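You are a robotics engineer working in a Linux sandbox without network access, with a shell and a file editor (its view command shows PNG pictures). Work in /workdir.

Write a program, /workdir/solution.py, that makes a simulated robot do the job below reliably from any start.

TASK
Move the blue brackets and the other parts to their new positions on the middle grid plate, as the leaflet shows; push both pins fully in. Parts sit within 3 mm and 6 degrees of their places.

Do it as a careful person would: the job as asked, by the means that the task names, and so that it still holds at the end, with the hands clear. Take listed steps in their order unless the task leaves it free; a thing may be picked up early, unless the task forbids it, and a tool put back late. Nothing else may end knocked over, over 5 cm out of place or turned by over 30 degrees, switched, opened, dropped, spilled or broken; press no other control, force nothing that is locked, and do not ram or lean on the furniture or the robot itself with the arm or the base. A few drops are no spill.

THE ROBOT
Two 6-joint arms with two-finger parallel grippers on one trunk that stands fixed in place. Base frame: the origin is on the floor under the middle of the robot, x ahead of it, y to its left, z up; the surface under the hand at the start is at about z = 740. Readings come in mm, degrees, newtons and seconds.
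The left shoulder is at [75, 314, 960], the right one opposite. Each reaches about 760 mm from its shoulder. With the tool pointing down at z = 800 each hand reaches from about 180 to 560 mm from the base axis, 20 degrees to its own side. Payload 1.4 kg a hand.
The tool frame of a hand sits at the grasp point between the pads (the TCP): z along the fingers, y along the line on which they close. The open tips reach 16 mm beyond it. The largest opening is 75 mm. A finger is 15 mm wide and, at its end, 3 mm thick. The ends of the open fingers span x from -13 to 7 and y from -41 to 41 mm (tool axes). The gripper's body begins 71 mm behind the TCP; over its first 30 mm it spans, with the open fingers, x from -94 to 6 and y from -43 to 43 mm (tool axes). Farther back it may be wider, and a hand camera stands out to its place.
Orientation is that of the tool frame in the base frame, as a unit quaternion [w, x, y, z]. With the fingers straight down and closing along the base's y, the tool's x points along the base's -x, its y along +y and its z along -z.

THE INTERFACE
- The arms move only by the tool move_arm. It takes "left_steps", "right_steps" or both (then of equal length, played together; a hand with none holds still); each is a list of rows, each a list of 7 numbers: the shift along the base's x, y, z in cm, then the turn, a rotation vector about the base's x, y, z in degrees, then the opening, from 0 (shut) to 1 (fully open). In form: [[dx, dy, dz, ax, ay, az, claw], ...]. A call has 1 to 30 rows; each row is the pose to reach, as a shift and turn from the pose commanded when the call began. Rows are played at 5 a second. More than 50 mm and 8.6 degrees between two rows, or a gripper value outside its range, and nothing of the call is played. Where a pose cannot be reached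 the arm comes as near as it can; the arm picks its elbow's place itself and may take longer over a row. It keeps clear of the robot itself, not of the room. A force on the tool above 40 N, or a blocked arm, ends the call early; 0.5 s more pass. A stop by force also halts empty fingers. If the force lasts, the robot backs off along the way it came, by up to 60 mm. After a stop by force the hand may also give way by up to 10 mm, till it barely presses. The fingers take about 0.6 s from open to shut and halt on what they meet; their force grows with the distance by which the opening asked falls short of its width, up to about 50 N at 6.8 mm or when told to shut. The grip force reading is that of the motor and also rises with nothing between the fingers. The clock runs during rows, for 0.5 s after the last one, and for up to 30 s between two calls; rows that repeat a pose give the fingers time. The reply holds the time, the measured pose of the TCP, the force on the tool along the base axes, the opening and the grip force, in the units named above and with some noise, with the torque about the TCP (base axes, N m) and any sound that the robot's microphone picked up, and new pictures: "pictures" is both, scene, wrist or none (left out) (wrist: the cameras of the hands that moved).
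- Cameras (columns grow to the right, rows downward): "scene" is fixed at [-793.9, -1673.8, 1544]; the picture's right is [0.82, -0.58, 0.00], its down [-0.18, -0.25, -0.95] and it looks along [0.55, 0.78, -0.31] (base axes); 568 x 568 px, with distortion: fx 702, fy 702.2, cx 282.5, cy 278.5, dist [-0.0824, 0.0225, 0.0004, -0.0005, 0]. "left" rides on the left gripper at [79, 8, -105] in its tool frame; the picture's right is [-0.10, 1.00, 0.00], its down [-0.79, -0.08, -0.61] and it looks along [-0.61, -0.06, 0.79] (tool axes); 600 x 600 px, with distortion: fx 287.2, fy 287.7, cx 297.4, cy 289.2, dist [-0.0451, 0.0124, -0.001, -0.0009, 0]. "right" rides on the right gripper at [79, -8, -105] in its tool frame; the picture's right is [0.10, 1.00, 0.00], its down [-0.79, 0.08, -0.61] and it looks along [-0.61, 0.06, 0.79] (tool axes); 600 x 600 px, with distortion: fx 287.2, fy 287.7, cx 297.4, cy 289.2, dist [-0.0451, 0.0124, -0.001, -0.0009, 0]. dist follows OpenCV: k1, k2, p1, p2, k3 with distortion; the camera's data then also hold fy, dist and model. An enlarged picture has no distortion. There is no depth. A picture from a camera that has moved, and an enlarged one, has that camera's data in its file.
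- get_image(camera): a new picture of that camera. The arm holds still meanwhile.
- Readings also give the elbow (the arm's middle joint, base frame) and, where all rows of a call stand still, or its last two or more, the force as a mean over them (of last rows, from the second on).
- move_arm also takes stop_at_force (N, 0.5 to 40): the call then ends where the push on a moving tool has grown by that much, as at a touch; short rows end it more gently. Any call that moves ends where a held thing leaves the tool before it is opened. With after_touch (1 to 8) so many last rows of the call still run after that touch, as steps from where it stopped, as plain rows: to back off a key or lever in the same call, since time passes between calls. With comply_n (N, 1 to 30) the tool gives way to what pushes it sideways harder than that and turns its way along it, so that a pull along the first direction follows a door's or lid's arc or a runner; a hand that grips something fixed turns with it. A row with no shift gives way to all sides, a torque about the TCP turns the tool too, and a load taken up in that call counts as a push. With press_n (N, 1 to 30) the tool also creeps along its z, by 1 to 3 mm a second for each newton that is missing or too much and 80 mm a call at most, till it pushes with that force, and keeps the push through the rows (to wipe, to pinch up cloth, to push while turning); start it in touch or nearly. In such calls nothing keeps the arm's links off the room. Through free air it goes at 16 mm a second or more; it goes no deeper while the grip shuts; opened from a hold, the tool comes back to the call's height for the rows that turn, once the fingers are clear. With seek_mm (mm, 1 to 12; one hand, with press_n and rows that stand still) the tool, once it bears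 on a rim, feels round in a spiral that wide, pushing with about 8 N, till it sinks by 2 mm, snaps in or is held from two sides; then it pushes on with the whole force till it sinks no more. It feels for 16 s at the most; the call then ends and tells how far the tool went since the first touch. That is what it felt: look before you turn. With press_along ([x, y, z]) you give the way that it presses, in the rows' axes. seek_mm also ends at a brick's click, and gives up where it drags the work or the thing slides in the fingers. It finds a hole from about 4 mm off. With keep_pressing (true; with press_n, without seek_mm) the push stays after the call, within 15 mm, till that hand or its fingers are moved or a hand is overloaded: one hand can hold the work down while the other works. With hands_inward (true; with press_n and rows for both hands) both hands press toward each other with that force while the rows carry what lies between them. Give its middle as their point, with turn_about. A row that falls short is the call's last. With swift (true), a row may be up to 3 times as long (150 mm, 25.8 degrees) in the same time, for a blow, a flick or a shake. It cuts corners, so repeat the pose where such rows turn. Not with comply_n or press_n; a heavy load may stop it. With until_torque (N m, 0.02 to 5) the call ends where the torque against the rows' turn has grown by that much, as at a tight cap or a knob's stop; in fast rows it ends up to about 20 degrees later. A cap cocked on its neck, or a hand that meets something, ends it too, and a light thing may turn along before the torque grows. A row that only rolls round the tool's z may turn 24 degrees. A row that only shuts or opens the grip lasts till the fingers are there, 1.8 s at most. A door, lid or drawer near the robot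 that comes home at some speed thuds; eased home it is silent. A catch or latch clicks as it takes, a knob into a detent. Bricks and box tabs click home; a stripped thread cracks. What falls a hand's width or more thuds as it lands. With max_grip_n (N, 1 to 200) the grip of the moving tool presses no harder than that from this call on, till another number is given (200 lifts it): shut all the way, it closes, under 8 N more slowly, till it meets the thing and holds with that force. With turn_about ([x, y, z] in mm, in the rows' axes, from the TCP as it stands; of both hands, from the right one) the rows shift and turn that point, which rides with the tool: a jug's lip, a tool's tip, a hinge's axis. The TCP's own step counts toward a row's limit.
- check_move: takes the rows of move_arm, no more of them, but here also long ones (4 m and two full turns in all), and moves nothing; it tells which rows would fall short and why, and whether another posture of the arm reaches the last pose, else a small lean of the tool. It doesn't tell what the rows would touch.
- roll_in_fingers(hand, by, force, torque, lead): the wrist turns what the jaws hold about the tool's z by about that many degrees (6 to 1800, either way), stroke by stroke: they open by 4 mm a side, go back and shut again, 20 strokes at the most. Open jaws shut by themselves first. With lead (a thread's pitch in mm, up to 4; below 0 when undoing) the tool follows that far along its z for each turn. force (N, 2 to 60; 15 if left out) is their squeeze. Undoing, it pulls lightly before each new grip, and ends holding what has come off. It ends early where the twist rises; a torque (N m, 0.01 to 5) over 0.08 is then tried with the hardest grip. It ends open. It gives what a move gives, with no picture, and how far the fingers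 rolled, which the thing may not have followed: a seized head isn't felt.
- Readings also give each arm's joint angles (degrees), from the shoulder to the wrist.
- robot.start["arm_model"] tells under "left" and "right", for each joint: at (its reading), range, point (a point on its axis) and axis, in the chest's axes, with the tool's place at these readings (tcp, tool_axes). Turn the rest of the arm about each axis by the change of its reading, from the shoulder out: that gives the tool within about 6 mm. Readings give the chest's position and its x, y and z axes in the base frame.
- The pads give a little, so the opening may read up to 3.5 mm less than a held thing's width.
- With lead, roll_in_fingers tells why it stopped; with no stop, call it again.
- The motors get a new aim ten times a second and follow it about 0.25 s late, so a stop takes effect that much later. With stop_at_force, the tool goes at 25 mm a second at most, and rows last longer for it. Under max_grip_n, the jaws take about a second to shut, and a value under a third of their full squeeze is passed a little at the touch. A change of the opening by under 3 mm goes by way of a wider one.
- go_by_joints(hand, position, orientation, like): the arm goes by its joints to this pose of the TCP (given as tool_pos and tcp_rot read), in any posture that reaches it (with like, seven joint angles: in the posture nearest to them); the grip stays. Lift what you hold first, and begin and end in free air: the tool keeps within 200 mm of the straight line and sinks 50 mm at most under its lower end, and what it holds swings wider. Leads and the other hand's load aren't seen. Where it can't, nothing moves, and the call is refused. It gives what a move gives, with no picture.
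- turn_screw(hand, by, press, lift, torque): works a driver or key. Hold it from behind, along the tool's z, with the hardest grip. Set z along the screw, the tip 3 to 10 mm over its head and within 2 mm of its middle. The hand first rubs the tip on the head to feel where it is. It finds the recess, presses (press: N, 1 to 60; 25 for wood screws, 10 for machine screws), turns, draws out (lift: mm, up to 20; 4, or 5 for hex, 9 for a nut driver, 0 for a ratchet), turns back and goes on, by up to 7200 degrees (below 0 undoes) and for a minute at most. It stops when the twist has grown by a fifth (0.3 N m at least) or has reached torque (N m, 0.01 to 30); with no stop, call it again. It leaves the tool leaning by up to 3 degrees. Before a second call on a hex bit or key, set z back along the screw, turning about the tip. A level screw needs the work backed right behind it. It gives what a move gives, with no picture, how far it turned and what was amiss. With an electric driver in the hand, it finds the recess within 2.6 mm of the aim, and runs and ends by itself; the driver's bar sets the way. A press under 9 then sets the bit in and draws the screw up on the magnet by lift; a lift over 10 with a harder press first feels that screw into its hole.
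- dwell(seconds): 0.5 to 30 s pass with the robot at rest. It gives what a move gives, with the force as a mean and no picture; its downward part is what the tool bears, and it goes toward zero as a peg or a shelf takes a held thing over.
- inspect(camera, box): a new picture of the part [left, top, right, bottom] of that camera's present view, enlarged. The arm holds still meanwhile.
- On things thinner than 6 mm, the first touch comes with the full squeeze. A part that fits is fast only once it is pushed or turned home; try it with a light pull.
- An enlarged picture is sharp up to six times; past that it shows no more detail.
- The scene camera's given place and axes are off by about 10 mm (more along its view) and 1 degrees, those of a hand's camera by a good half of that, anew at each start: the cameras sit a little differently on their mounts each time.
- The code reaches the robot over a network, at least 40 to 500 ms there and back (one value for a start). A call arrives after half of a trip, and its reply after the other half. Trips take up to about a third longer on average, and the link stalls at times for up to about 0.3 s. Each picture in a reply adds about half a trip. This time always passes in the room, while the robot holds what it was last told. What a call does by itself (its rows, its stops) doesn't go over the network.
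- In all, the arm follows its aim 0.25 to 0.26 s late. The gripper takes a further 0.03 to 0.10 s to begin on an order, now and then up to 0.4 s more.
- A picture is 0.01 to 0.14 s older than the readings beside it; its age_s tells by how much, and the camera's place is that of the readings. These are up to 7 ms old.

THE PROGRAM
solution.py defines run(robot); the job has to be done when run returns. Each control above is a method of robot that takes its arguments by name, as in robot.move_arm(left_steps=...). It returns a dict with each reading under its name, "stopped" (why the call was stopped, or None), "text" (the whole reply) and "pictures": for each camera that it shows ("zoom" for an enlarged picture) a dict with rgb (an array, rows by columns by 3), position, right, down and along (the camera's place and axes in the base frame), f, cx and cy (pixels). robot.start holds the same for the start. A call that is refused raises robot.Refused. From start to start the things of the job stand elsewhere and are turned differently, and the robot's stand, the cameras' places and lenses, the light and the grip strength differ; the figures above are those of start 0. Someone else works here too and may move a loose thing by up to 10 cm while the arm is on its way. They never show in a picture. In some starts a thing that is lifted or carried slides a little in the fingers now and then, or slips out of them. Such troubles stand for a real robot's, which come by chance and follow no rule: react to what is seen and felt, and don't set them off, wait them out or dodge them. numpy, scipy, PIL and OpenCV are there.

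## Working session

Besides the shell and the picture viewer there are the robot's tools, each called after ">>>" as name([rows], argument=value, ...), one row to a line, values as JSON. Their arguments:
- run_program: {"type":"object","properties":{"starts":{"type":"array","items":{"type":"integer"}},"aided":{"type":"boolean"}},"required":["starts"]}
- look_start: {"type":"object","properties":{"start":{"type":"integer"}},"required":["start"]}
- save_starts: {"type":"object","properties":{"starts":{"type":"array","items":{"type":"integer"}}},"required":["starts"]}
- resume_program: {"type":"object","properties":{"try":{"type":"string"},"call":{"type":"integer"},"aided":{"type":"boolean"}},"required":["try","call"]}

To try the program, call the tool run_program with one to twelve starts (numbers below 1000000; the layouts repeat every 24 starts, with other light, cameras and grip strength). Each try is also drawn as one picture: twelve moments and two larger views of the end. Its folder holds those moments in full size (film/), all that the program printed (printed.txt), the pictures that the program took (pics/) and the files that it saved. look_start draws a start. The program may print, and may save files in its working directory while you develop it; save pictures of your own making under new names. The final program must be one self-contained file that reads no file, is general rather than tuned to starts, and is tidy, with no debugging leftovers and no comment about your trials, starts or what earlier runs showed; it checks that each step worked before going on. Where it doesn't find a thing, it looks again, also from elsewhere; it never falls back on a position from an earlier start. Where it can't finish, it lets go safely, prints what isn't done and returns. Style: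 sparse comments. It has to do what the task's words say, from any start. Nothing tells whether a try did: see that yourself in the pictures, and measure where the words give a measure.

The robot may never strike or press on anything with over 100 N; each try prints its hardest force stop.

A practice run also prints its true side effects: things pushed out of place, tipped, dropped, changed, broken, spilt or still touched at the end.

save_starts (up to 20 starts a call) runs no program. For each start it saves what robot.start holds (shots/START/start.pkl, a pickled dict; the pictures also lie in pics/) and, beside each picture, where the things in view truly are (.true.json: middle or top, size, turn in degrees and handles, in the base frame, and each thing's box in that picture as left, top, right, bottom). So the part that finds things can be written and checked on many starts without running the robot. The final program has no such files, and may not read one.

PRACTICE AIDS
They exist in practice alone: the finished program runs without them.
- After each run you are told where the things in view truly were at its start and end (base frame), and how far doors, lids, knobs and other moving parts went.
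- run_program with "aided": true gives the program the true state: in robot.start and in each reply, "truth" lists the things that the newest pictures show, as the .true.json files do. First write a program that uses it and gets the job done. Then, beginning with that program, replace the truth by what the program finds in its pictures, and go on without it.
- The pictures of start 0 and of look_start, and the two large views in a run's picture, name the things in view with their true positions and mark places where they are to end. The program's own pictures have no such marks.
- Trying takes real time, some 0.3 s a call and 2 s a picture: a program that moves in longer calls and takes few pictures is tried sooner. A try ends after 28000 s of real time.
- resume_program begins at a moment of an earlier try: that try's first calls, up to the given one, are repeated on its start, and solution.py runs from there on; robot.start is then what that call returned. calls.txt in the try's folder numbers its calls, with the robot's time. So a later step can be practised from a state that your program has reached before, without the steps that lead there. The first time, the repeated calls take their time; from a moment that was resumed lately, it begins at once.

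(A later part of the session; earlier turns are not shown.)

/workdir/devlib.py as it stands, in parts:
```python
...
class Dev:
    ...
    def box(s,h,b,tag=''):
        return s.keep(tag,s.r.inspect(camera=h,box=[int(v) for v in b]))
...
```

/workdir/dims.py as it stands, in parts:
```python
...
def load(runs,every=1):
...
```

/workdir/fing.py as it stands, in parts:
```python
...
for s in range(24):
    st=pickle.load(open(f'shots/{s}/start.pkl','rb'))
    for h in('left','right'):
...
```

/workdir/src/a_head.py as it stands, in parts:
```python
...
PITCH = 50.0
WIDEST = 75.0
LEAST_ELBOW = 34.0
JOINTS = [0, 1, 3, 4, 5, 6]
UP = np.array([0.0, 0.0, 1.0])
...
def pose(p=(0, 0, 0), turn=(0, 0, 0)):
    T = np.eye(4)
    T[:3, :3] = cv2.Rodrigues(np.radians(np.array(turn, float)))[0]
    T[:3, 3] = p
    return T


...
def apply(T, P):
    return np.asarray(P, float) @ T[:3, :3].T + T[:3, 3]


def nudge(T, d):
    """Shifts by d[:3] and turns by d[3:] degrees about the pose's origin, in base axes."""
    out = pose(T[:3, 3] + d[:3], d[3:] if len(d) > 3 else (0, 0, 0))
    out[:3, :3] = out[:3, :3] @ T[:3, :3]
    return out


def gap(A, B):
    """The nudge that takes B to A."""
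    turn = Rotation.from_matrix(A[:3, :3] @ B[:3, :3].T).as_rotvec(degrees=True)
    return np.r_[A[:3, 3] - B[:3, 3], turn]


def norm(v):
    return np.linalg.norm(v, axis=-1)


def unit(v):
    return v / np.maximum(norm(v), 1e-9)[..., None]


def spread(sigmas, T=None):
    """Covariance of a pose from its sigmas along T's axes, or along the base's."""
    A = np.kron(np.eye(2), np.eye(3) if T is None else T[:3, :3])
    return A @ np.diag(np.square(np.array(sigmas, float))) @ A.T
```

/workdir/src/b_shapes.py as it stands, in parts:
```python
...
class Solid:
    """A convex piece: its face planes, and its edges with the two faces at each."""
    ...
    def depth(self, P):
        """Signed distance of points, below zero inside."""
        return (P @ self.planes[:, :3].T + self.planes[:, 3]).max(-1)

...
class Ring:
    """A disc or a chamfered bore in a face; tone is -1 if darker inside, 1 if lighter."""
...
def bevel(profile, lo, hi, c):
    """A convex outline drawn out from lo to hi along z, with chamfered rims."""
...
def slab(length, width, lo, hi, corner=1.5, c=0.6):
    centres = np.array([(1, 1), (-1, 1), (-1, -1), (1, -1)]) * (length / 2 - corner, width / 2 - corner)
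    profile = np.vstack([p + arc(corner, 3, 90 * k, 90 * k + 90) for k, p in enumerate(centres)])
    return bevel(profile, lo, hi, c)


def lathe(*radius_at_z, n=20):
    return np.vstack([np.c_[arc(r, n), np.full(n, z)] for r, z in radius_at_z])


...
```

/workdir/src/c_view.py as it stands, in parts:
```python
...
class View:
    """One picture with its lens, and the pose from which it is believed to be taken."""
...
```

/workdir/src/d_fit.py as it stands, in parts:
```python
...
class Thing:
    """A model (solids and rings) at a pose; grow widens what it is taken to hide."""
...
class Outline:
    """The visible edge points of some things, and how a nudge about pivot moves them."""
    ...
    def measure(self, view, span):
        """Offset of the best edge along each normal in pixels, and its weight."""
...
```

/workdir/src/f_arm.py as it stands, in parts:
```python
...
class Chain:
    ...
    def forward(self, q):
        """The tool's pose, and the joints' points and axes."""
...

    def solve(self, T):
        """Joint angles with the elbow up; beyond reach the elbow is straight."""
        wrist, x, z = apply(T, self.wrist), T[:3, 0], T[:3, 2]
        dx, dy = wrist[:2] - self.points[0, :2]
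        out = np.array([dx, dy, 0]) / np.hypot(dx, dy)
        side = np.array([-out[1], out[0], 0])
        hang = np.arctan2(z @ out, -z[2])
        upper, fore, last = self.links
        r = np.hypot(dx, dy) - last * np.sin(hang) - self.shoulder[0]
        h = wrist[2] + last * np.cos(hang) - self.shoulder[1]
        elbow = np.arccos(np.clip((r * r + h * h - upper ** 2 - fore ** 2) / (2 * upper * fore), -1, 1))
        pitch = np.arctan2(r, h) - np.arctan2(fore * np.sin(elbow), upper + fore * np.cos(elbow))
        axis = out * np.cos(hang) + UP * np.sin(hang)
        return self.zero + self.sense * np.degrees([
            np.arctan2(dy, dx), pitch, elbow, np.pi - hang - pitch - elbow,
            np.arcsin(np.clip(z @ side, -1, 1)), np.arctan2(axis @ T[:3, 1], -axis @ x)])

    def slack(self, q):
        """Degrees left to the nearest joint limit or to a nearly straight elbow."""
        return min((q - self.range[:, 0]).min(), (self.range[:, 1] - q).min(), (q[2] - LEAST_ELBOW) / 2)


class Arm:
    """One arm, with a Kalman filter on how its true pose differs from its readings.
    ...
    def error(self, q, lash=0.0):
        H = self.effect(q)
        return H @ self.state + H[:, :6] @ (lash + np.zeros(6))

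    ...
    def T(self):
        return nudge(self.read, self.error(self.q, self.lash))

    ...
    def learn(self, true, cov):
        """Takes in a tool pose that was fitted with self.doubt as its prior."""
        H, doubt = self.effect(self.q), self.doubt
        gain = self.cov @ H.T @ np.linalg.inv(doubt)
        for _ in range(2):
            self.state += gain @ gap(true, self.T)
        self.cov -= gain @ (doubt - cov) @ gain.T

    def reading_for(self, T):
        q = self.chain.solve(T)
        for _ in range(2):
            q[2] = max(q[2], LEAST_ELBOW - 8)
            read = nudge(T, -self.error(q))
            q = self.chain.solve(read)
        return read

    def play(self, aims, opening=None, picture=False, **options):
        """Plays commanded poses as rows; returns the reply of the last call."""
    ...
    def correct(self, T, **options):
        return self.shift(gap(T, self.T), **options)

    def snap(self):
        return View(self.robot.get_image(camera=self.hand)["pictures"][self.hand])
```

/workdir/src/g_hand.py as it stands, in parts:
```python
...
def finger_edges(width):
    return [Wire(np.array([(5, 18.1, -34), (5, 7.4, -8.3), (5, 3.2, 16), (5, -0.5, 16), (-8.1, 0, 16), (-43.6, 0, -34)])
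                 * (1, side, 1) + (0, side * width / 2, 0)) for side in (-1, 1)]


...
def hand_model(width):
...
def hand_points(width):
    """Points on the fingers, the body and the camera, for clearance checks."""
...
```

View /workdir/pics/a.png

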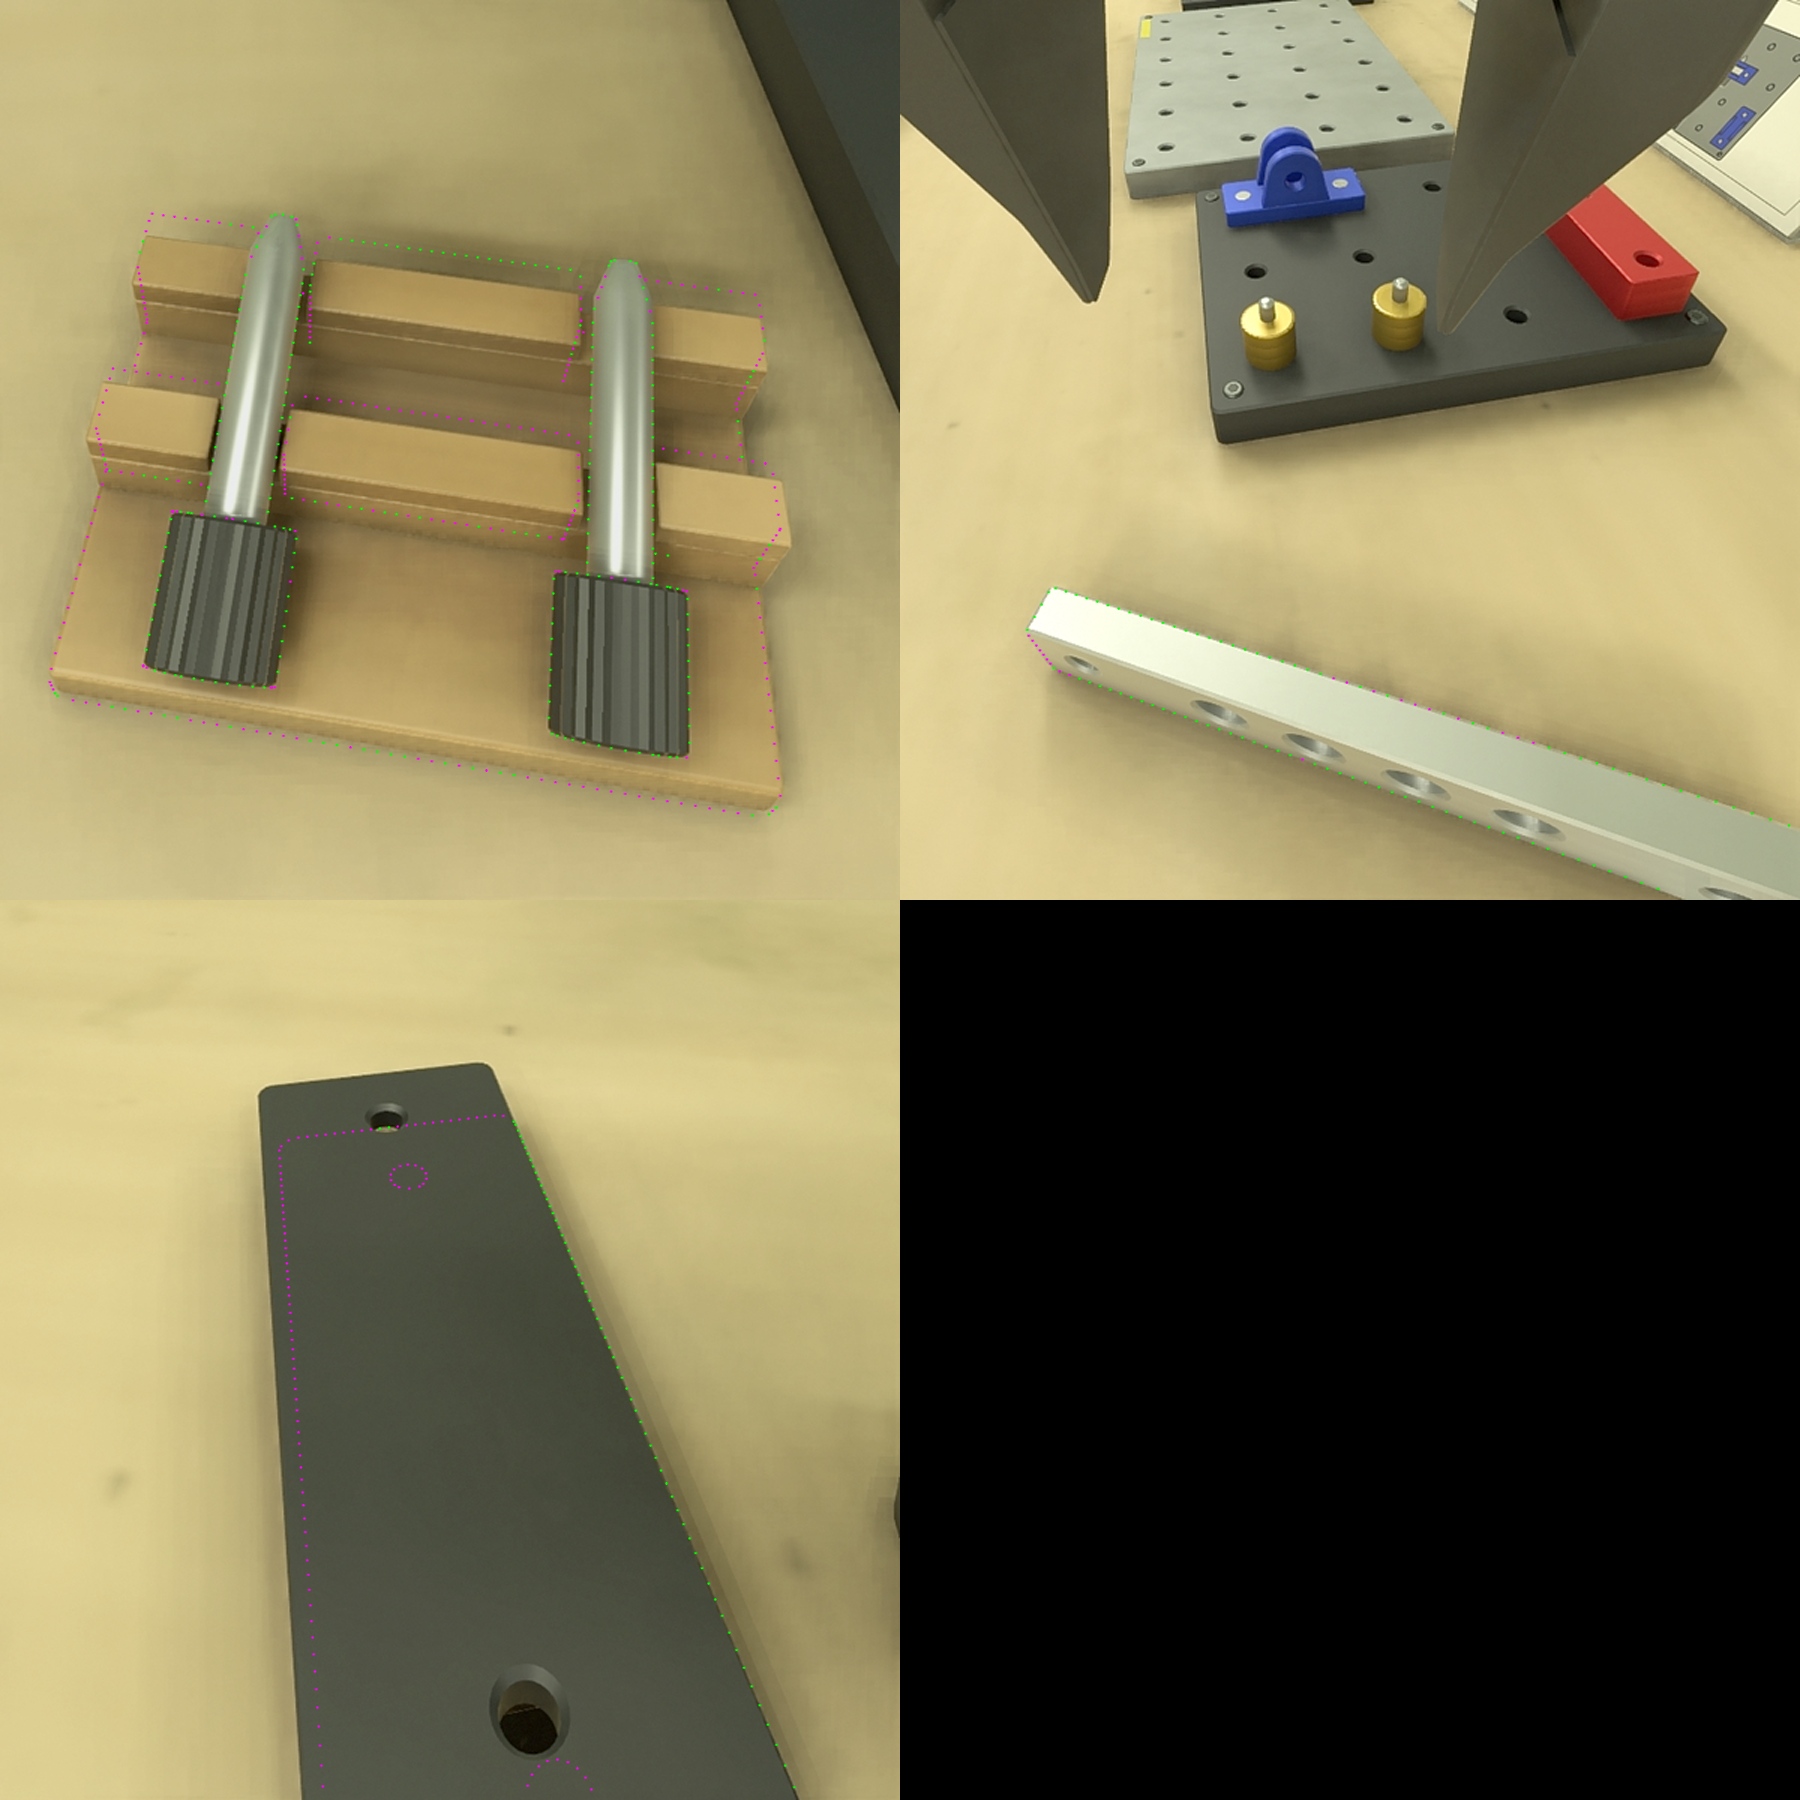

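```bash
cd /workdir && cat > src/e_models.py <<'E'
# ---------------------------------------------------------------- the kit (origin at the seat, x along the part)

def grid(nx, ny):
    return box(np.arange(nx) - (nx - 1) / 2, np.arange(ny) - (ny - 1) / 2, [0]) * PITCH


def peg(x):
    return Solid(lathe((4, 0), (4, -7), (2.6, -10), n=12) + (x, 0, 0))


def plate_model(nx, ny):
    return [Solid(slab(nx * PITCH - 0.2, ny * PITCH - 0.2, -20, 0, 4, 0.8)),
            *(Ring(p, 4.2, -1, 1.2) for p in grid(nx, ny))]


def riser_model():
    return [Solid(slab(74, 28, 0, 20, 2)), peg(-25), peg(25), *(Ring((x, 0, 20), 4.1, -1, 1.2) for x in (-25, 25))]


def bracket_model():
    profile = np.vstack([[(-17, 7), (17, 7)], arc(14, 13, 5, 175) + (0, EYE)])
    lugs = [Solid(bevel(profile, y, y + 7, 0.5)[:, [0, 2, 1]]) for y in (-14, 7)]
    return [Solid(slab(70, 28, 0, 9, 2)), *lugs, peg(-25), peg(25), *(Ring((x, 0, 9.2), 4, 1) for x in (-25, 25))]


def pillar_model():
    return [Solid(lathe((9.4, 0), (10, 0.6), (10, 17.6), (9.4, 18.2), n=28)),
            Solid(lathe((3, 17), (3, 24.5), (1.5, 27), n=12)), peg(0)]


def link_model():
    return [Solid(slab(180, 12, 0, 26, 0.8))]


def strip_model():
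    return [Solid(slab(130, 50, 0, 6, 3, 0.4)), *(Ring((x, 0, 6), 3.6, 0, 1) for x in (-50, 50))]


def pin_model():
    """Its origin is under the head, and x runs to the tip."""
    return [Solid(lathe((7.3, -16), (8, -15.3), (8, -0.5), (7.5, 0))[:, [2, 0, 1]]),
            Solid(lathe((4, -1), (4, 31), (1.8, 38), n=12)[:, [2, 0, 1]])]


def cradle_model():
    rails = [Solid(box(x, y, (4, top)), drawn=False) for x, top in (((-4.5, 3.5), 19), ((17.5, 25.5), 23))
             for y in ((-45, -28.5), (-19.5, 19.5), (28.5, 45))]
    return [Solid(box((-28, 28), (-45, 45), (0, 6)), drawn=False), *rails]


def tool_turn(yaw, lean, tilt=0.0):
    """The tool pointing down, leaning toward yaw with its camera behind."""
    return pose(turn=(0, 0, yaw)) @ pose(turn=(tilt, 0, 0)) @ pose(turn=(0, 180 - lean, 0))


class Kind:
    """A sort of part: its shape, its width in the jaws, and the grasps that it allows.

    floor is how low the fingertips go on it, top where its sides end, lead the way out
    of its seat, and turns are the poses in which it is the same.
    """

    def __init__(self, model, width, floor, top, lead, shifts=(0,), tilts=(0,), turns=((0, 0, 0), (0, 0, 180))):
        self.model, self.width, self.lead = model, width, np.array(lead, float)
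        self.turns = [pose(turn=turn) for turn in turns]
        self.grasps = []
        for lean, shift, tilt in itertools.product(range(-35, 56, 5), shifts, tilts):
            G = tool_turn(0, lean, tilt)
            G[:3, 3] = (shift, 0, floor) - apply(G, (-1.5, 0, 10))
            G[2, 3] += floor - apply(G, box((-8.2, 5), (-width / 2, width / 2), [16]))[:, 2].min()
            G[:3, 3] -= G[:3, 1] * (G[:3, 1] @ (G[:3, 3] - (shift, 0, (floor + top) / 2)))
            cost = ((lean - 8) / 28) ** 2 + ((shift - shifts[0]) / 28) ** 2 + abs(tilt) / 4 + 2 * (tilt != 0)
            self.grasps.append((cost, G))
        self.grasps.sort(key=lambda grasp: grasp[0])
        self.points = np.vstack([np.linspace(a, b, int(norm(b - a) / 9) + 2) for piece in model
                                 if isinstance(piece, Solid) for a, b in piece.ends if norm(b - a) > 2.2])
        self.points = np.unique(np.round(self.points / 2) * 2, axis=0)


TILTS = (0, -7, 7, -11, 11, -15, 15)
RISER = Kind(riser_model(), 28, 5, 20, (0, 0, 10), (0, -12, 12), TILTS)
BRACKET = Kind(bracket_model(), 28, 7, 30, (0, 0, 10))
PILLAR = Kind(pillar_model(), 20, 3.5, 18, (0, 0, 10), turns=[(0, 0, a) for a in range(0, 360, 15)])
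LINK = Kind(link_model(), 12, 6, 26, (0, 0, 28), (0, -12, 12, -24, 24, -34, 34))
STRIP = Kind(strip_model(), 50, -6, 6, (0, 0, 9), (0, -15, 15, -30, 30, -45, 45), TILTS)
PIN = Kind(pin_model(), 16, -6.5, 6.5, (-38, 0, 0), (-10,), turns=[(a, 0, 0) for a in range(-40, 41, 10)])


E
sed -i 's/^WIDEST = 75.0/TABLE = 740.0\nEYE = 23.1\nWIDEST = 75.0/' src/a_head.py
python3 - <<'E'
s=open('/workdir/src/f_arm.py').read()
s=s.replace('''    def solve(self, T):
        """Joint angles with the elbow up; beyond reach the elbow is straight."""''','''    def solve(self, T, bend=0.0):
        """Joint angles with the elbow up; the tool is drawn in till the elbow has that bend."""''')
s=s.replace('''        elbow = np.arccos''','''        span = upper ** 2 + fore ** 2 + 2 * upper * fore * np.cos(np.radians(bend))
        r = min(r, np.sqrt(max(span - h * h, 0)))
        elbow = np.arccos''')
s=s.replace("(q[2] - LEAST_ELBOW) / 2)","(q[2] - self.zero[2] - LEAST_BEND) / 2)")
s=s.replace('''        q = self.chain.solve(T)
        for _ in range(2):
            q[2] = max(q[2], LEAST_ELBOW - 8)
            read = nudge(T, -self.error(q))
            q = self.chain.solve(read)
        return read
''','''        read = T
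        for _ in range(2):
            read = nudge(T, -self.error(self.chain.solve(read, LEAST_BEND / 2)))
        return read
''')
open('/workdir/src/f_arm.py','w').write(s)
s=open('/workdir/src/a_head.py').read().replace("LEAST_ELBOW = 34.0","LEAST_BEND = 20.0")
open('/workdir/src/a_head.py','w').write(s)
E
cat > src/h_plan.py <<'E'
# ---------------------------------------------------------------- planning

class Part(Thing):
    """A part of the job. seated says that it sits in holes, so that its pose is exact."""

    def __init__(self, name, kind, T, seated=False):
        super().__init__(name, kind.model, T, 0.0 if seated else 1.0)
        self.kind, self.seated = kind, seated

    def put(self, T, seated=False):
        self.T, self.seated, self.grow = T, seated, 0.0 if seated else 1.0

    def nearest(self, T):
        """The pose equal to T that is turned least from the part's."""
        return min((T @ turn for turn in self.kind.turns), key=lambda option: norm(gap(option, self.T)[3:]))


def clearance(points, obstacles):
    return min(points[:, 2].min() - TABLE, *(thing.depth(points).min() for thing in obstacles))


def jaws_for(kind):
    return min(kind.width + 18, WIDEST)


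def stance_cost(arm, tool, kind, away, obstacles):
    """How awkward it is to work at this tool pose and to leave it by the shift away."""
    ends = tool, nudge(tool, away)
    if min(arm.chain.slack(arm.chain.solve(T)) for T in ends) < -6:
        return np.inf
    slack = min(arm.chain.slack(arm.chain.solve(arm.reading_for(T))) for T in ends)
    if slack < 0:
        return np.inf
    points = hand_points(jaws_for(kind))
    tips = apply(tool, points[points[:, 2] > -3])
    rest = apply(tool, points[points[:, 2] <= -3])
    room = min(clearance(tips, obstacles) + 1.5, clearance(rest, obstacles) - 1.5,
               clearance(apply(ends[1], points), obstacles))
    if room < 1:
        return np.inf
    return 3 * np.exp(-slack / 4) + 3 * np.exp(-(room - 1) / 1.5)


def way_in(kind, T):
    return T[:3, :3] @ (kind.lead + 10 * unit(kind.lead))


def best_stance(arm, kind, T, grasp, away, obstacles):
    """The cheapest of the part's equal poses for this grasp, with its cost."""
    options = [(T @ turn, 0.5 * (1 - (T @ turn)[2, 2] / max(T[2, 2], 0.5))) for turn in kind.turns]
    options.sort(key=lambda option: option[1] - min(arm.chain.slack(arm.chain.solve(option[0] @ grasp)), 25) / 100)
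    return min(((stance_cost(arm, option @ grasp, kind, away, obstacles) + extra, option)
                for option, extra in options[:5]), key=lambda result: result[0])


class Planner:
    """Chooses the hand and grasp for a move, by way of a parking place if need be."""

    def __init__(self, arms, part, obstacles):
        self.arms, self.part, self.obstacles, self.known = arms, part, obstacles, {}

    def stance(self, arm, k, T):
        key = arm.hand, k, T.tobytes()
        if key not in self.known:
            kind = self.part.kind
            away = 20 * UP if T is self.part.T else way_in(kind, T)
            self.known[key] = best_stance(arm, kind, T, kind.grasps[k][1], away, self.obstacles)
        return self.known[key]

    def leg(self, source, goal, limit=12.0):
        """The cost, arm, grasp and source pose of the best move under limit, else None."""
        best = None
        for (k, (cost, grasp)), arm in itertools.product(enumerate(self.part.kind.grasps), self.arms):
            if cost < limit and cost + self.stance(arm, k, source)[0] < limit:
                total = cost + self.stance(arm, k, source)[0] + self.stance(arm, k, goal)[0]
                if total < limit:
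                    limit, best = total, (total, arm, grasp, self.stance(arm, k, source)[1])
        return best

    def route(self, goal, stations):
        """The first leg toward goal and where that leg ends, else None."""
        direct = self.leg(self.part.T, goal)
        limit, best = (direct[0], (direct, goal)) if direct else (20.0, None)
        for station in stations:
            second = self.leg(station, goal, min(limit - PARKING, 6.0))
            first = second and self.leg(self.part.T, station, limit - PARKING - second[0])
            if first:
                limit, best = first[0] + second[0] + PARKING, (first, station)
        return best


def joint_path(chain, knots):
    """Poses along straight runs in joint space that start and end gently."""
    poses = []
    for a, b in zip(knots, knots[1:]):
        probe = [chain.forward(a + (b - a) * t)[0] for t in np.linspace(0, 1, 7)]
        steps = np.array([gap(B, A) for A, B in zip(probe, probe[1:])])
        size = 6 * max(norm(steps[:, :3]).max() / 42, norm(steps[:, 3:]).max() / 7.5)
        if size > 0.02:
            t = np.linspace(0, np.pi, int(np.ceil(size * np.pi / 2)) + 2)[1:]
            poses += [chain.forward(a + (b - a) * s)[0] for s in (1 - np.cos(t)) / 2]
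    return poses


def plan_travel(arm, goal, obstacles):
    """Commanded poses that take the tool to goal, over the obstacles."""
    chain, first, last = arm.chain, arm.aim, arm.reading_for(goal)
    points = hand_points(round(arm.opening if arm.held is None else arm.held.kind.width))
    if arm.held:
        points = np.vstack([points, apply(arm.grip, arm.held.kind.points)])

    def joints(T, z=None):
        q = chain.solve(T) if z is None else chain.solve(nudge(T, UP * max(z - T[2, 3], 0)), LEAST_BEND + 6)
        return np.clip(q, chain.range[:, 0] + 1, chain.range[:, 1] - 1)

    def room(T):
        return clearance(apply(nudge(T, arm.error(chain.solve(T))), points), obstacles)

    ends = [(T[:3, 3], room(T)) for T in (first, last)]
    tried = []
    for level in (None, *np.arange(20, 181, 25) + min(first[2, 3], last[2, 3])):
        via = [] if level is None else [joints(first, level), joints(last, level)]
        poses = joint_path(chain, [joints(first), *via, joints(last)]) or [last]
        spare = min(room(T) - min(14, *(r - 1.5 + 0.2 * norm(T[:3, 3] - p) for p, r in ends)) for T in poses)
        if spare >= 0:
            return poses
        tried.append((spare, poses))
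    return max(tried, key=lambda result: result[0])[1]


E
sed -i 's/^LEAST_BEND/PARKING = 3.0\nLEAST_BEND/' src/a_head.py
cat > t16.py <<'E'
exec(open('lab.py').read())
class R: pass
def lean_of(G): return round(float(np.degrees(np.arctan2(G[0,2],-G[2,2])))),round(float(np.degrees(np.arcsin(G[1,2])))),apply(G,(-1.5,0,10)).round()
import sys
Y=(0,0,90);M=pose((520,40,760))
for s in map(int,sys.argv[1:]):
    r=R();r.start=pickle.load(open(f'shots/{s}/start.pkl','rb'));A=[Arm(r,h) for h in('left','right')]
    tr={}
    for f in glob.glob(f'shots/{s}/pics/*.true.json'):
        for t in json.load(open(f))['things']: tr.setdefault(t['name'],{})[tuple(t['centre'])]=t
    one=lambda n:list(tr[n].values())[0]
    fixed=[Thing('mid',plate_model(4,6),M),Thing('rp',plate_model(4,3),pose((560,-215,760))),Thing('lp',plate_model(4,3),pose((560,295,760)))]
    c=one('pin cradle');C=pose((*c['centre'][:2],740),(0,0,c['yaw']+90));fixed.append(Thing('cradle',cradle_model(),C))
    P={n:Part(n,k,T,True) for n,k,T in[('b1',BRACKET,pose((485,270,760),Y)),('b2',BRACKET,pose((610,345,760))),('b3',BRACKET,pose((510,-165,760))),('red',RISER,pose((635,-240,760),Y)),('yel',RISER,pose((610,245,760))),('p1',PILLAR,pose((485,-265,760))),('p2',PILLAR,pose((535,-265,760))),
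      ('link',LINK,pose((*one('drilled link')['centre'][:2],740),(0,0,one('drilled link')['yaw']))),('strip',STRIP,pose((*one('test strip')['centre'][:2],752),(0,0,one('test strip')['yaw']))),
      *[(f'pin{k}',PIN,C@pose((-1,k*24,24),(0,-17,0))@pose((-11,0,0))) for k in(-1,1)]]}
    goals=[('yel',pose((545,-10,760),Y)),('red',pose((545,140,760),Y)),('b1',pose((545,-10,780),Y)),('b2',pose((545,140,780),Y)),('link',pose((545,65,790),Y)),('pin-1',pose((531,-10,803))),('pin1',pose((531,140,803))),('b3',pose((470,-85,760))),('p2',pose((445,115,760))),('p1',pose((445,15,760))),('strip',pose((445,65,778),Y))]
    for n,g in goals:
        p=P[n]
        if s!=int(sys.argv[1]) and p.kind not in(LINK,STRIP,PIN): p.put(g,True);continue
        obs=fixed+[x for x in P.values() if x is not p]
        st=[]
        if p.kind in(RISER,BRACKET): st=[pose((x,y,760),Y) for x in(445,495) for y in(-60,-10,40,90)]+[pose((470,y,760)) for y in(-85,-35,15,65)]
        if p.kind is LINK: st=[pose((470,y,760),Y) for y in(0,40)]
        st=[T for T in st if min(o.depth(apply(T,p.kind.points)).min() for o in obs if isinstance(o,Part))>5]
        while True:
            t=time.time();res=Planner(A,p,obs).route(g,st)
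            if res is None: print(s,n,'NO PLAN',p.T[:3,3]);break
            (cost,arm,G,src),to=res
            print(s,n,arm.hand,round(cost,1),lean_of(G),'->',to[:3,3],to[:2,0],'bend',round(arm.chain.solve(src@G)[2]-13.8),round(time.time()-t,1))
            p.put(to,True)
            if to is g:break
        p.put(g,True)
E
python3 t16.py 0 2 3
```

```text
0 yel left 2.1 (40, 0, array([-12.,   0.,  14.])) -> [545. -10. 760.] [0. 1.] bend 80 0.1
0 red right 11.1 (41, -11, array([-12.,   1.,  17.])) -> [545. 140. 760.] [0. 1.] bend 29 3.7
0 b1 left 2.2 (45, 0, array([ 0.,  0., 16.])) -> [545. -10. 780.] [0. 1.] bend 70 0.2
0 b2 left 0.7 (25, 0, array([ 0.,  0., 15.])) -> [545. 140. 780.] [0. 1.] bend 50 0.0
0 link right 3.3 (50, 0, array([-12.,   0.,  15.])) -> [545.  65. 790.] [0. 1.] bend 122 0.8
0 pin-1 left 0.9 (20, 0, array([-10.,   0.,   1.])) -> [531. -10. 803.] [1. 0.] bend 109 0.4
0 pin1 left 0.5 (15, 0, array([-10.,   0.,   1.])) -> [531. 140. 803.] [1. 0.] bend 95 0.3
0 b3 right 0.1 (10, 0, array([ 0.,  0., 14.])) -> [470. -85. 760.] [1. 0.] bend 57 0.0
0 p2 right 1.0 (25, 0, array([ 0.,  0., 12.])) -> [445. 115. 760.] [1. 0.] bend 81 0.4
0 p1 right 0.5 (15, 0, array([ 0.,  0., 11.])) -> [445.  15. 760.] [1. 0.] bend 82 0.4
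0 strip left 1.4 (35, 0, array([-15.,   0.,   3.])) -> [445.  65. 778.] [0. 1.] bend 45 0.1
2 link right 3.2 (50, 0, array([-12.,   0.,  15.])) -> [545.  65. 790.] [0. 1.] bend 110 0.7
2 pin-1 left 0.9 (20, 0, array([-10.,   0.,   1.])) -> [531. -10. 803.] [1. 0.] bend 110 0.4
2 pin1 left 0.5 (15, 0, array([-10.,   0.,   1.])) -> [531. 140. 803.] [1. 0.] bend 100 0.3
2 strip left 6.2 (50, 0, array([-45.,   0.,   3.])) -> [445.  65. 778.] [0. 1.] bend 27 0.3
3 link right 3.2 (50, 0, array([-12.,   0.,  15.])) -> [545.  65. 790.] [0. 1.] bend 128 0.6
3 pin-1 left 0.9 (20, 0, array([-10.,   0.,   1.])) -> [531. -10. 803.] [1. 0.] bend 118 0.3
3 pin1 left 0.5 (15, 0, array([-10.,   0.,   1.])) -> [531. 140. 803.] [1. 0.] bend 109 0.2
3 strip left 0.5 (25, 0, array([0., 0., 2.])) -> [445.  65. 778.] [0. 1.] bend 52 0.0
```

```bash
cd /workdir && cat > src/j_hands.py <<'E'
# ---------------------------------------------------------------- handling

class Trouble(Exception):
    """A step didn't work; the part is looked for and the step is tried again."""


class Hands:
    """Looking, picking and placing, on the scene that the bench holds."""

    def __init__(self, robot):
        self.robot = robot
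        self.arms = [Arm(robot, hand) for hand in ("left", "right")]
        self.plates, self.parts, self.fixtures = [], [], []

    def things(self, *without):
        return [t for t in self.plates + self.parts + self.fixtures if t not in without]

    def hand(self, arm):
        return Thing("hand", hand_model(round(arm.width)), arm.T, 2.0)

    def calibrate(self, arm, view):
        """Finds the camera's place on its hand from the open fingers."""
        view.T = arm.mount
        fit = Fit(view, [Thing("fingers", finger_edges(arm.width), np.eye(4))], [], view.eye, arm.mount_cov, 3)
        if fit.support > 0.7:
            arm.mount, arm.mount_cov = inv(fit.move) @ arm.mount, 1.5 * fit.cov
        return fit.support > 0.7

    def look(self, arm, reply=None, without=None):
        """A picture, placed by the plates and the seated parts in it."""
        view = View(reply["pictures"][arm.hand]) if reply and arm.hand in reply["pictures"] else arm.snap()
        view.T = arm.T @ arm.mount
        if arm.held:
            arm.held.put(arm.T @ arm.grip)
        marks = self.plates + [part for part in self.parts if part.seated and part is not without]
        others = [self.hand(arm), *self.things(*marks)]
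        for widen in (1, 12):
            fit = Fit(view, marks, others, arm.T[:3, 3], arm.doubt * widen, 7)
            if fit.count < 40 or fit.support > 0.65:
                break
        log('   look', arm.hand, fit.count, round(fit.support, 2), widen, gap(inv(fit.move) @ arm.T, arm.T))  #dev
        view.placed = fit.count >= 40 and fit.support > 0.55
        if view.placed:
            arm.cov[21:, 21:] *= widen
            arm.learn(inv(fit.move) @ arm.T, np.linalg.inv(fit.info + np.linalg.inv(arm.doubt)))
        view.T = arm.T @ arm.mount
        if arm.held:
            arm.held.put(arm.T @ arm.grip)
        return view

    def refit(self, arm, view, part, cov, pivot=None):
        pivot = part.T[:3, 3] if pivot is None else pivot
        return Fit(view, [part], [self.hand(arm), *self.things(part)], pivot, cov, 3)

    def see_held(self, arm, view):
        """Measures how the part lies in the fingers."""
        part, pad = arm.held, apply(arm.T, (-2, 0, 8))
        self.check_hold(arm)
        fit = self.refit(arm, view, part, spread([1.2, 0.6, 1.2, 1, 2, 0.8], arm.T), pad)
        if fit.support < 0.8:
            wide = self.refit(arm, view, part, spread([6, 1, 6, 5, 10, 2], arm.T), pad)
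            fit = wide if wide.support > fit.support + 0.08 else fit
        log('   held', part.name, fit.count, round(fit.support, 2), (fit.nudge.reshape(2, 3) @ arm.T[:3, :3]).ravel(), 'w', arm.width, 'F', arm.force)  #dev
        if fit.support > 0.4:
            part.put(fit.move @ part.T)
            arm.grip = inv(arm.T) @ part.T
        shot(self, arm, view)  #dev

    def check_hold(self, arm):
        if arm.width < arm.held.kind.width - 7:
            part, arm.held = arm.held, None
            raise Trouble(f"the {part.name} slipped out of the fingers")

    def travel(self, arm, goal, opening=None, picture=True):
        for other in self.arms:
            if other is not arm and norm(gap(other.aim, other.home)[:3]) > 30:
                other.play(plan_travel(other, other.home, self.things()))
        arm.opening = arm.opening if opening is None else opening
        for _ in range(3):
            poses = plan_travel(arm, goal, self.things(arm.held))
            reply = arm.play(poses + poses[-1:], picture=picture)
            if arm.held:
                self.check_hold(arm)
            if not reply["stopped"]:
                return reply
            log('   stopped', reply["stopped"])  #dev
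            arm.shift(15 * UP)
        raise Trouble("the arm is blocked on its way")

    def settle(self, arm, tool, within=1.2):
        for _ in range(3):
            if norm(gap(tool, arm.T)[:3]) < within:
                return
            arm.correct(tool, step=5)

    def pick(self, arm, part, grasp, T):
        kind = part.kind
        part.T = T
        view = self.look(arm, self.travel(arm, nudge(T @ grasp, 26 * UP), jaws_for(kind)))
        if not part.seated:
            fit = self.refit(arm, view, part, spread([4, 4, 1.5, 1, 1, 3]))
            log('   loose', fit.count, round(fit.support, 2), fit.nudge)  #dev
            if fit.support < 0.5:
                raise Trouble(f"the {part.name} is no longer where it was")
            part.put(fit.move @ part.T)
        shot(self, arm, view)  #dev
        tool = part.T @ grasp
        arm.correct(nudge(tool, 10 * UP))
        self.settle(arm, tool)
        log('   at grasp', gap(arm.T, tool), arm.force)  #dev
        view = self.look(arm, arm.play([arm.aim] * 5, opening=0, picture=True))
        log('   shut', gap(arm.T, tool), arm.force, arm.width)  #dev
        arm.held, arm.grip = part, inv(arm.T) @ part.T
        part.put(part.T)
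        self.see_held(arm, view)
        reply = arm.shift(20 * UP, step=4)
        log('   lifted', gap(arm.T, tool), arm.force, arm.width, reply["stopped"])  #dev
        self.check_hold(arm)

    def place(self, arm, goal):
        part = arm.held
        kind = part.kind
        cost, goal = best_stance(arm, kind, goal, inv(arm.grip), way_in(kind, goal), self.things(part))
        lead = goal[:3, :3] @ kind.lead
        out = unit(lead)

        def tool_at(distance):
            return nudge(goal, out * distance) @ inv(arm.grip)

        def watch(reply):
            self.see_held(arm, self.look(arm, reply))
            off = gap(part.T, goal)
            log('   off', off, reply["stopped"], 'lag', gap(arm.aim, arm.read)[:3])  #dev
            return off

        watch(self.travel(arm, tool_at(norm(lead) + 14)))
        for _ in range(3):
            watch(arm.correct(tool_at(norm(lead) + 3), step=4, picture=True))
            watch(arm.correct(tool_at(norm(lead) - 4), step=2.5, picture=True))
            off = watch(arm.correct(tool_at(-3), step=3, picture=True, stop_at_force=20))
            if off[:3] @ out < 1.5:
                break
            watch(arm.correct(tool_at(norm(lead) + 8), step=4, picture=True))
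        arm.play([arm.aim] * 3, opening=jaws_for(kind))
        arm.held = None
        view = self.look(arm, arm.shift(28 * UP, step=6, picture=True))
        fit = self.refit(arm, view, part, spread([2, 2, 2, 2, 2, 2]))
        log('   left at', round(fit.support, 2), gap(fit.move @ part.T, goal))  #dev
        part.put(goal, True)
        shot(self, arm, view)  #dev


E
cat > devtail.py <<'E'
import pickle, time
np.set_printoptions(precision=1, suppress=True, linewidth=170)
LOG = []
SHOTS = []
def log(*a):
    LOG.append(' '.join(str(x) for x in a))
def shot(job, arm, view):
    im = (255 * (view.rgb / 255) ** .7).astype(np.uint8)
    im = cv2.resize(im, None, fx=1.5, fy=1.5, interpolation=cv2.INTER_CUBIC)
    o = Outline(view, job.plates + job.parts, [job.hand(arm)] + job.fixtures, np.zeros(3), 5)
    if len(o.uv):
        off, w = o.measure(view, 2.5)
        for p, f, ww in zip(o.uv, off, w):
            q = (p + .5) * 1.5 - .5
            cv2.circle(im, (int(q[0] * 16), int(q[1] * 16)), 10, (0, 255, 0) if ww > 0 and abs(f) < .8 else (255, 0, 255), -1, cv2.LINE_AA, 4)
    im = np.ascontiguousarray(im[::-1, ::-1, ::-1])
    SHOTS.append(1)
    cv2.putText(im, str(len(SHOTS)), (160, 230), 0, 1, (255, 255, 255), 2)
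    cv2.imwrite(f's{len(SHOTS):03d}.jpg', im, [1, 88])
    LOG.append(f'   [shot {len(SHOTS)}]')
class Spy:
    def __init__(s, robot):
        s.robot, s.start, s.Refused, s.calls = robot, robot.start, robot.Refused, []
    def __getattr__(s, name):
        def call(**kw):
            r = getattr(s.robot, name)(**kw)
            s.calls.append((name, kw, {k: v for k, v in r.items() if k != 'pictures'}, list(r.get('pictures', {}))))
            if r.get('stopped') or 'heard' in r['text'] or 'sound' in r['text']:
                LOG.append(f'   !! call {len(s.calls)} ' + str(r.get('stopped'))[:150] + ' | ' + ' '.join(l for l in r['text'].split('\n') if 'heard' in l or 'sound' in l))
            return r
        return call
def finish(spy):
    open('log.txt', 'w').write('\n'.join(LOG) + '\n')
    pickle.dump(spy.calls, open('calls.pkl', 'wb'))
E
cat > exp1.py <<'E'
def run(robot):
    robot = Spy(robot)
    try:
        J = Hands(robot); Y = (0, 0, 90)
        for a in J.arms: log('cal', J.calibrate(a, View(robot.start['pictures'][a.hand])))
        tr = {t['name']: t for t in robot.start['truth']['things']} if isinstance(robot.start['truth'], dict) else {t['name']: t for t in robot.start['truth']}
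        J.plates = [Thing('mid', plate_model(4, 6), pose((520, 40, 760))), Thing('rp', plate_model(4, 3), pose((560, -215, 760))), Thing('lp', plate_model(4, 3), pose((560, 295, 760)))]
        c = tr['pin cradle']; C = pose((*c['centre'][:2], 740), (0, 0, c['yaw'] + 90)); J.fixtures = [Thing('cradle', cradle_model(), C, 1)]
        P = {n: Part(n, k, T, k not in (LINK, STRIP, PIN)) for n, k, T in [('b1', BRACKET, pose((485, 270, 760), Y)), ('b2', BRACKET, pose((610, 345, 760))), ('b3', BRACKET, pose((510, -165, 760))), ('red', RISER, pose((635, -240, 760), Y)), ('yel', RISER, pose((610, 245, 760))), ('p1', PILLAR, pose((485, -265, 760))), ('p2', PILLAR, pose((535, -265, 760))),
          ('link', LINK, pose((*tr['drilled link']['centre'][:2], 740), (0, 0, tr['drilled link']['yaw']))), ('strip', STRIP, pose((*tr['test strip']['centre'][:2], 752), (0, 0, tr['test strip']['yaw']))),
          *[(f'pin{k}', PIN, C @ pose((-1, k * 24, 24), (0, -17, 0)) @ pose((-11, 0, 0))) for k in (-1, 1)]]}
        J.parts = list(P.values())
        for a, s in zip(J.arms[::-1], (-1, 1)):
            for p, yaw, lean in (((470, 260, 900), 0, 10), ((480, 130, 900), -25, 15)):
                J.look(a, J.travel(a, pose(np.array(p) * (1, s, 1)) @ tool_turn(yaw * s, lean)))
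        goals = [('yel', pose((545, -10, 760), Y)), ('red', pose((545, 140, 760), Y)), ('b1', pose((545, -10, 780), Y)), ('b2', pose((545, 140, 780), Y)), ('link', pose((545, 65, 790), Y)), ('pin-1', pose((531, -10, 803))), ('pin1', pose((531, 140, 803))), ('b3', pose((470, -85, 760))), ('p2', pose((445, 115, 760))), ('p1', pose((445, 15, 760))), ('strip', pose((445, 65, 778.2), Y))]
        for n, g in goals:
            p = P[n]; obs = J.things(p); st = []
            if p.kind in (RISER, BRACKET): st = [pose((x, y, 760), Y) for x in (445, 495) for y in (-60, -10, 40, 90)]
            if p.kind is LINK: st = [pose((470, y, 760), Y) for y in (0, 40)]
            st = [T for T in st if min(o.depth(apply(T, p.kind.points)).min() for o in obs if isinstance(o, Part)) > 5]
            try:
                for _ in range(2):
                    (cost, arm, G, src), to = Planner(J.arms, p, obs).route(g, st)
                    log(n, arm.hand, round(cost, 1), 'lean', round(np.degrees(np.arctan2(G[0, 2], -G[2, 2]))), 'tilt', round(np.degrees(np.arcsin(G[1, 2]))), to[:3, 3], 'call', len(robot.calls))
                    J.pick(arm, p, G, src); J.place(arm, to)
                    if to is g: break
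            except Trouble as e: log('TROUBLE', e); print(e)
        J.travel(arm, arm.home, picture=False)
    finally:
        finish(robot)
E
cat > build.py <<'E'
import glob,sys,re
src=''.join(open(f).read() for f in sorted(glob.glob('/workdir/src/[a-z]_*.py')))
if len(sys.argv)>1:
    out=src+open('/workdir/devtail.py').read()+open(sys.argv[1]).read()
else:
    out=''.join(l for l in src.splitlines(True) if not l.rstrip().endswith('#dev')).rstrip()+'\n'
open('/workdir/solution.py','w').write(out)
compile(out,'solution.py','exec');print(len(out.splitlines()),'lines')
E
python3 build.py exp1.py
```

```text
1021 lines
```

>>> run_program(starts=[0], aided=true)

```text
start 0: the program crashed; ended at 334 s after 118 calls; force stops 10, the hardest at 48 N; side effects: fx pin0 is still touched; picture: runs/011_start0/film.png
truly, at the start (base frame, mm): fork bracket middle [485.0, 270.0, 774.0], turned -90.0 degrees; fork bracket middle [510.0, -165.0, 774.0], turned 0.0 degrees; fork bracket middle [610.0, 345.0, 774.0], turned 0.0 degrees; riser middle [635.0, -240.0, 765.0], turned -90.0 degrees; riser middle [610.0, 245.0, 765.0], turned 0.0 degrees; rest pillar middle [485.0, -265.0, 768.0], turned -90.0 degrees; rest pillar middle [535.0, -265.0, 768.0], turned -90.0 degrees; test strip middle [664.0, 437.0, 755.0], turned 19.0 degrees; drilled link middle [491.0, -387.0, 753.0], turned -26.0 degrees; clevis pin middle [490.0, 468.0, 764.0], turned -102.0 degrees; clevis pin middle [480.0, 421.0, 764.0], turned -102.0 degrees; pin cradle middle [486.0, 444.0, 751.0], turned -102.0 degrees
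truly, at the end (base frame, mm): fork bracket middle [545.0, -10.0, 794.0], turned -90.0 degrees; fork bracket middle [510.0, -165.0, 774.0], turned 0.0 degrees; fork bracket middle [508.0, 140.0, 774.0], turned -92.0 degrees; riser middle [570.0, 131.0, 774.0], turned -90.0 degrees; riser middle [545.0, -10.0, 765.0], turned -90.0 degrees; rest pillar middle [485.0, -265.0, 768.0], turned -90.0 degrees; rest pillar middle [535.0, -265.0, 768.0], turned -90.0 degrees; test strip middle [664.0, 437.0, 755.0], turned 19.0 degrees; drilled link middle [546.0, 72.0, 792.0], turned 90.0 degrees; clevis pin middle [544.0, 140.0, 804.0], turned -90.0 degrees; clevis pin middle [494.0, -6.0, 767.0], turned -76.0 degrees; pin cradle middle [487.0, 444.0, 751.0], turned -102.0 degrees; strip rest middle [664.0, 437.0, 746.0], turned 19.0 degrees; leaflet middle [837.0, -16.0, 873.0], turned -89.0 degrees
Traceback (most recent call last):
  File "solution.py", line 1016, in run
    J.pick(arm, p, G, src); J.place(arm, to)
                            ~~~~~~~^^^^^^^^^
  File "solution.py", line 944, in place
    off = watch(arm.correct(tool_at(-3), step=3, picture=True, stop_at_force=20))
  File "solution.py", line 935, in watch
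    self.see_held(arm, self.look(arm, reply))
    ~~~~~~~~~~~~~^^^^^^^^^^^^^^^^^^^^^^^^^^^^
  File "solution.py", line 867, in see_held
    log('   held', part.name, fit.count, round(fit.support, 2), (fit.nudge.reshape(2, 3) @ arm.T[:3, :3]).ravel(), 'w', arm.width, 'F', arm.force)  #dev
                                                                 ^^^^^^^^^
AttributeError: 'Fit' object has no attribute 'nudge'
```

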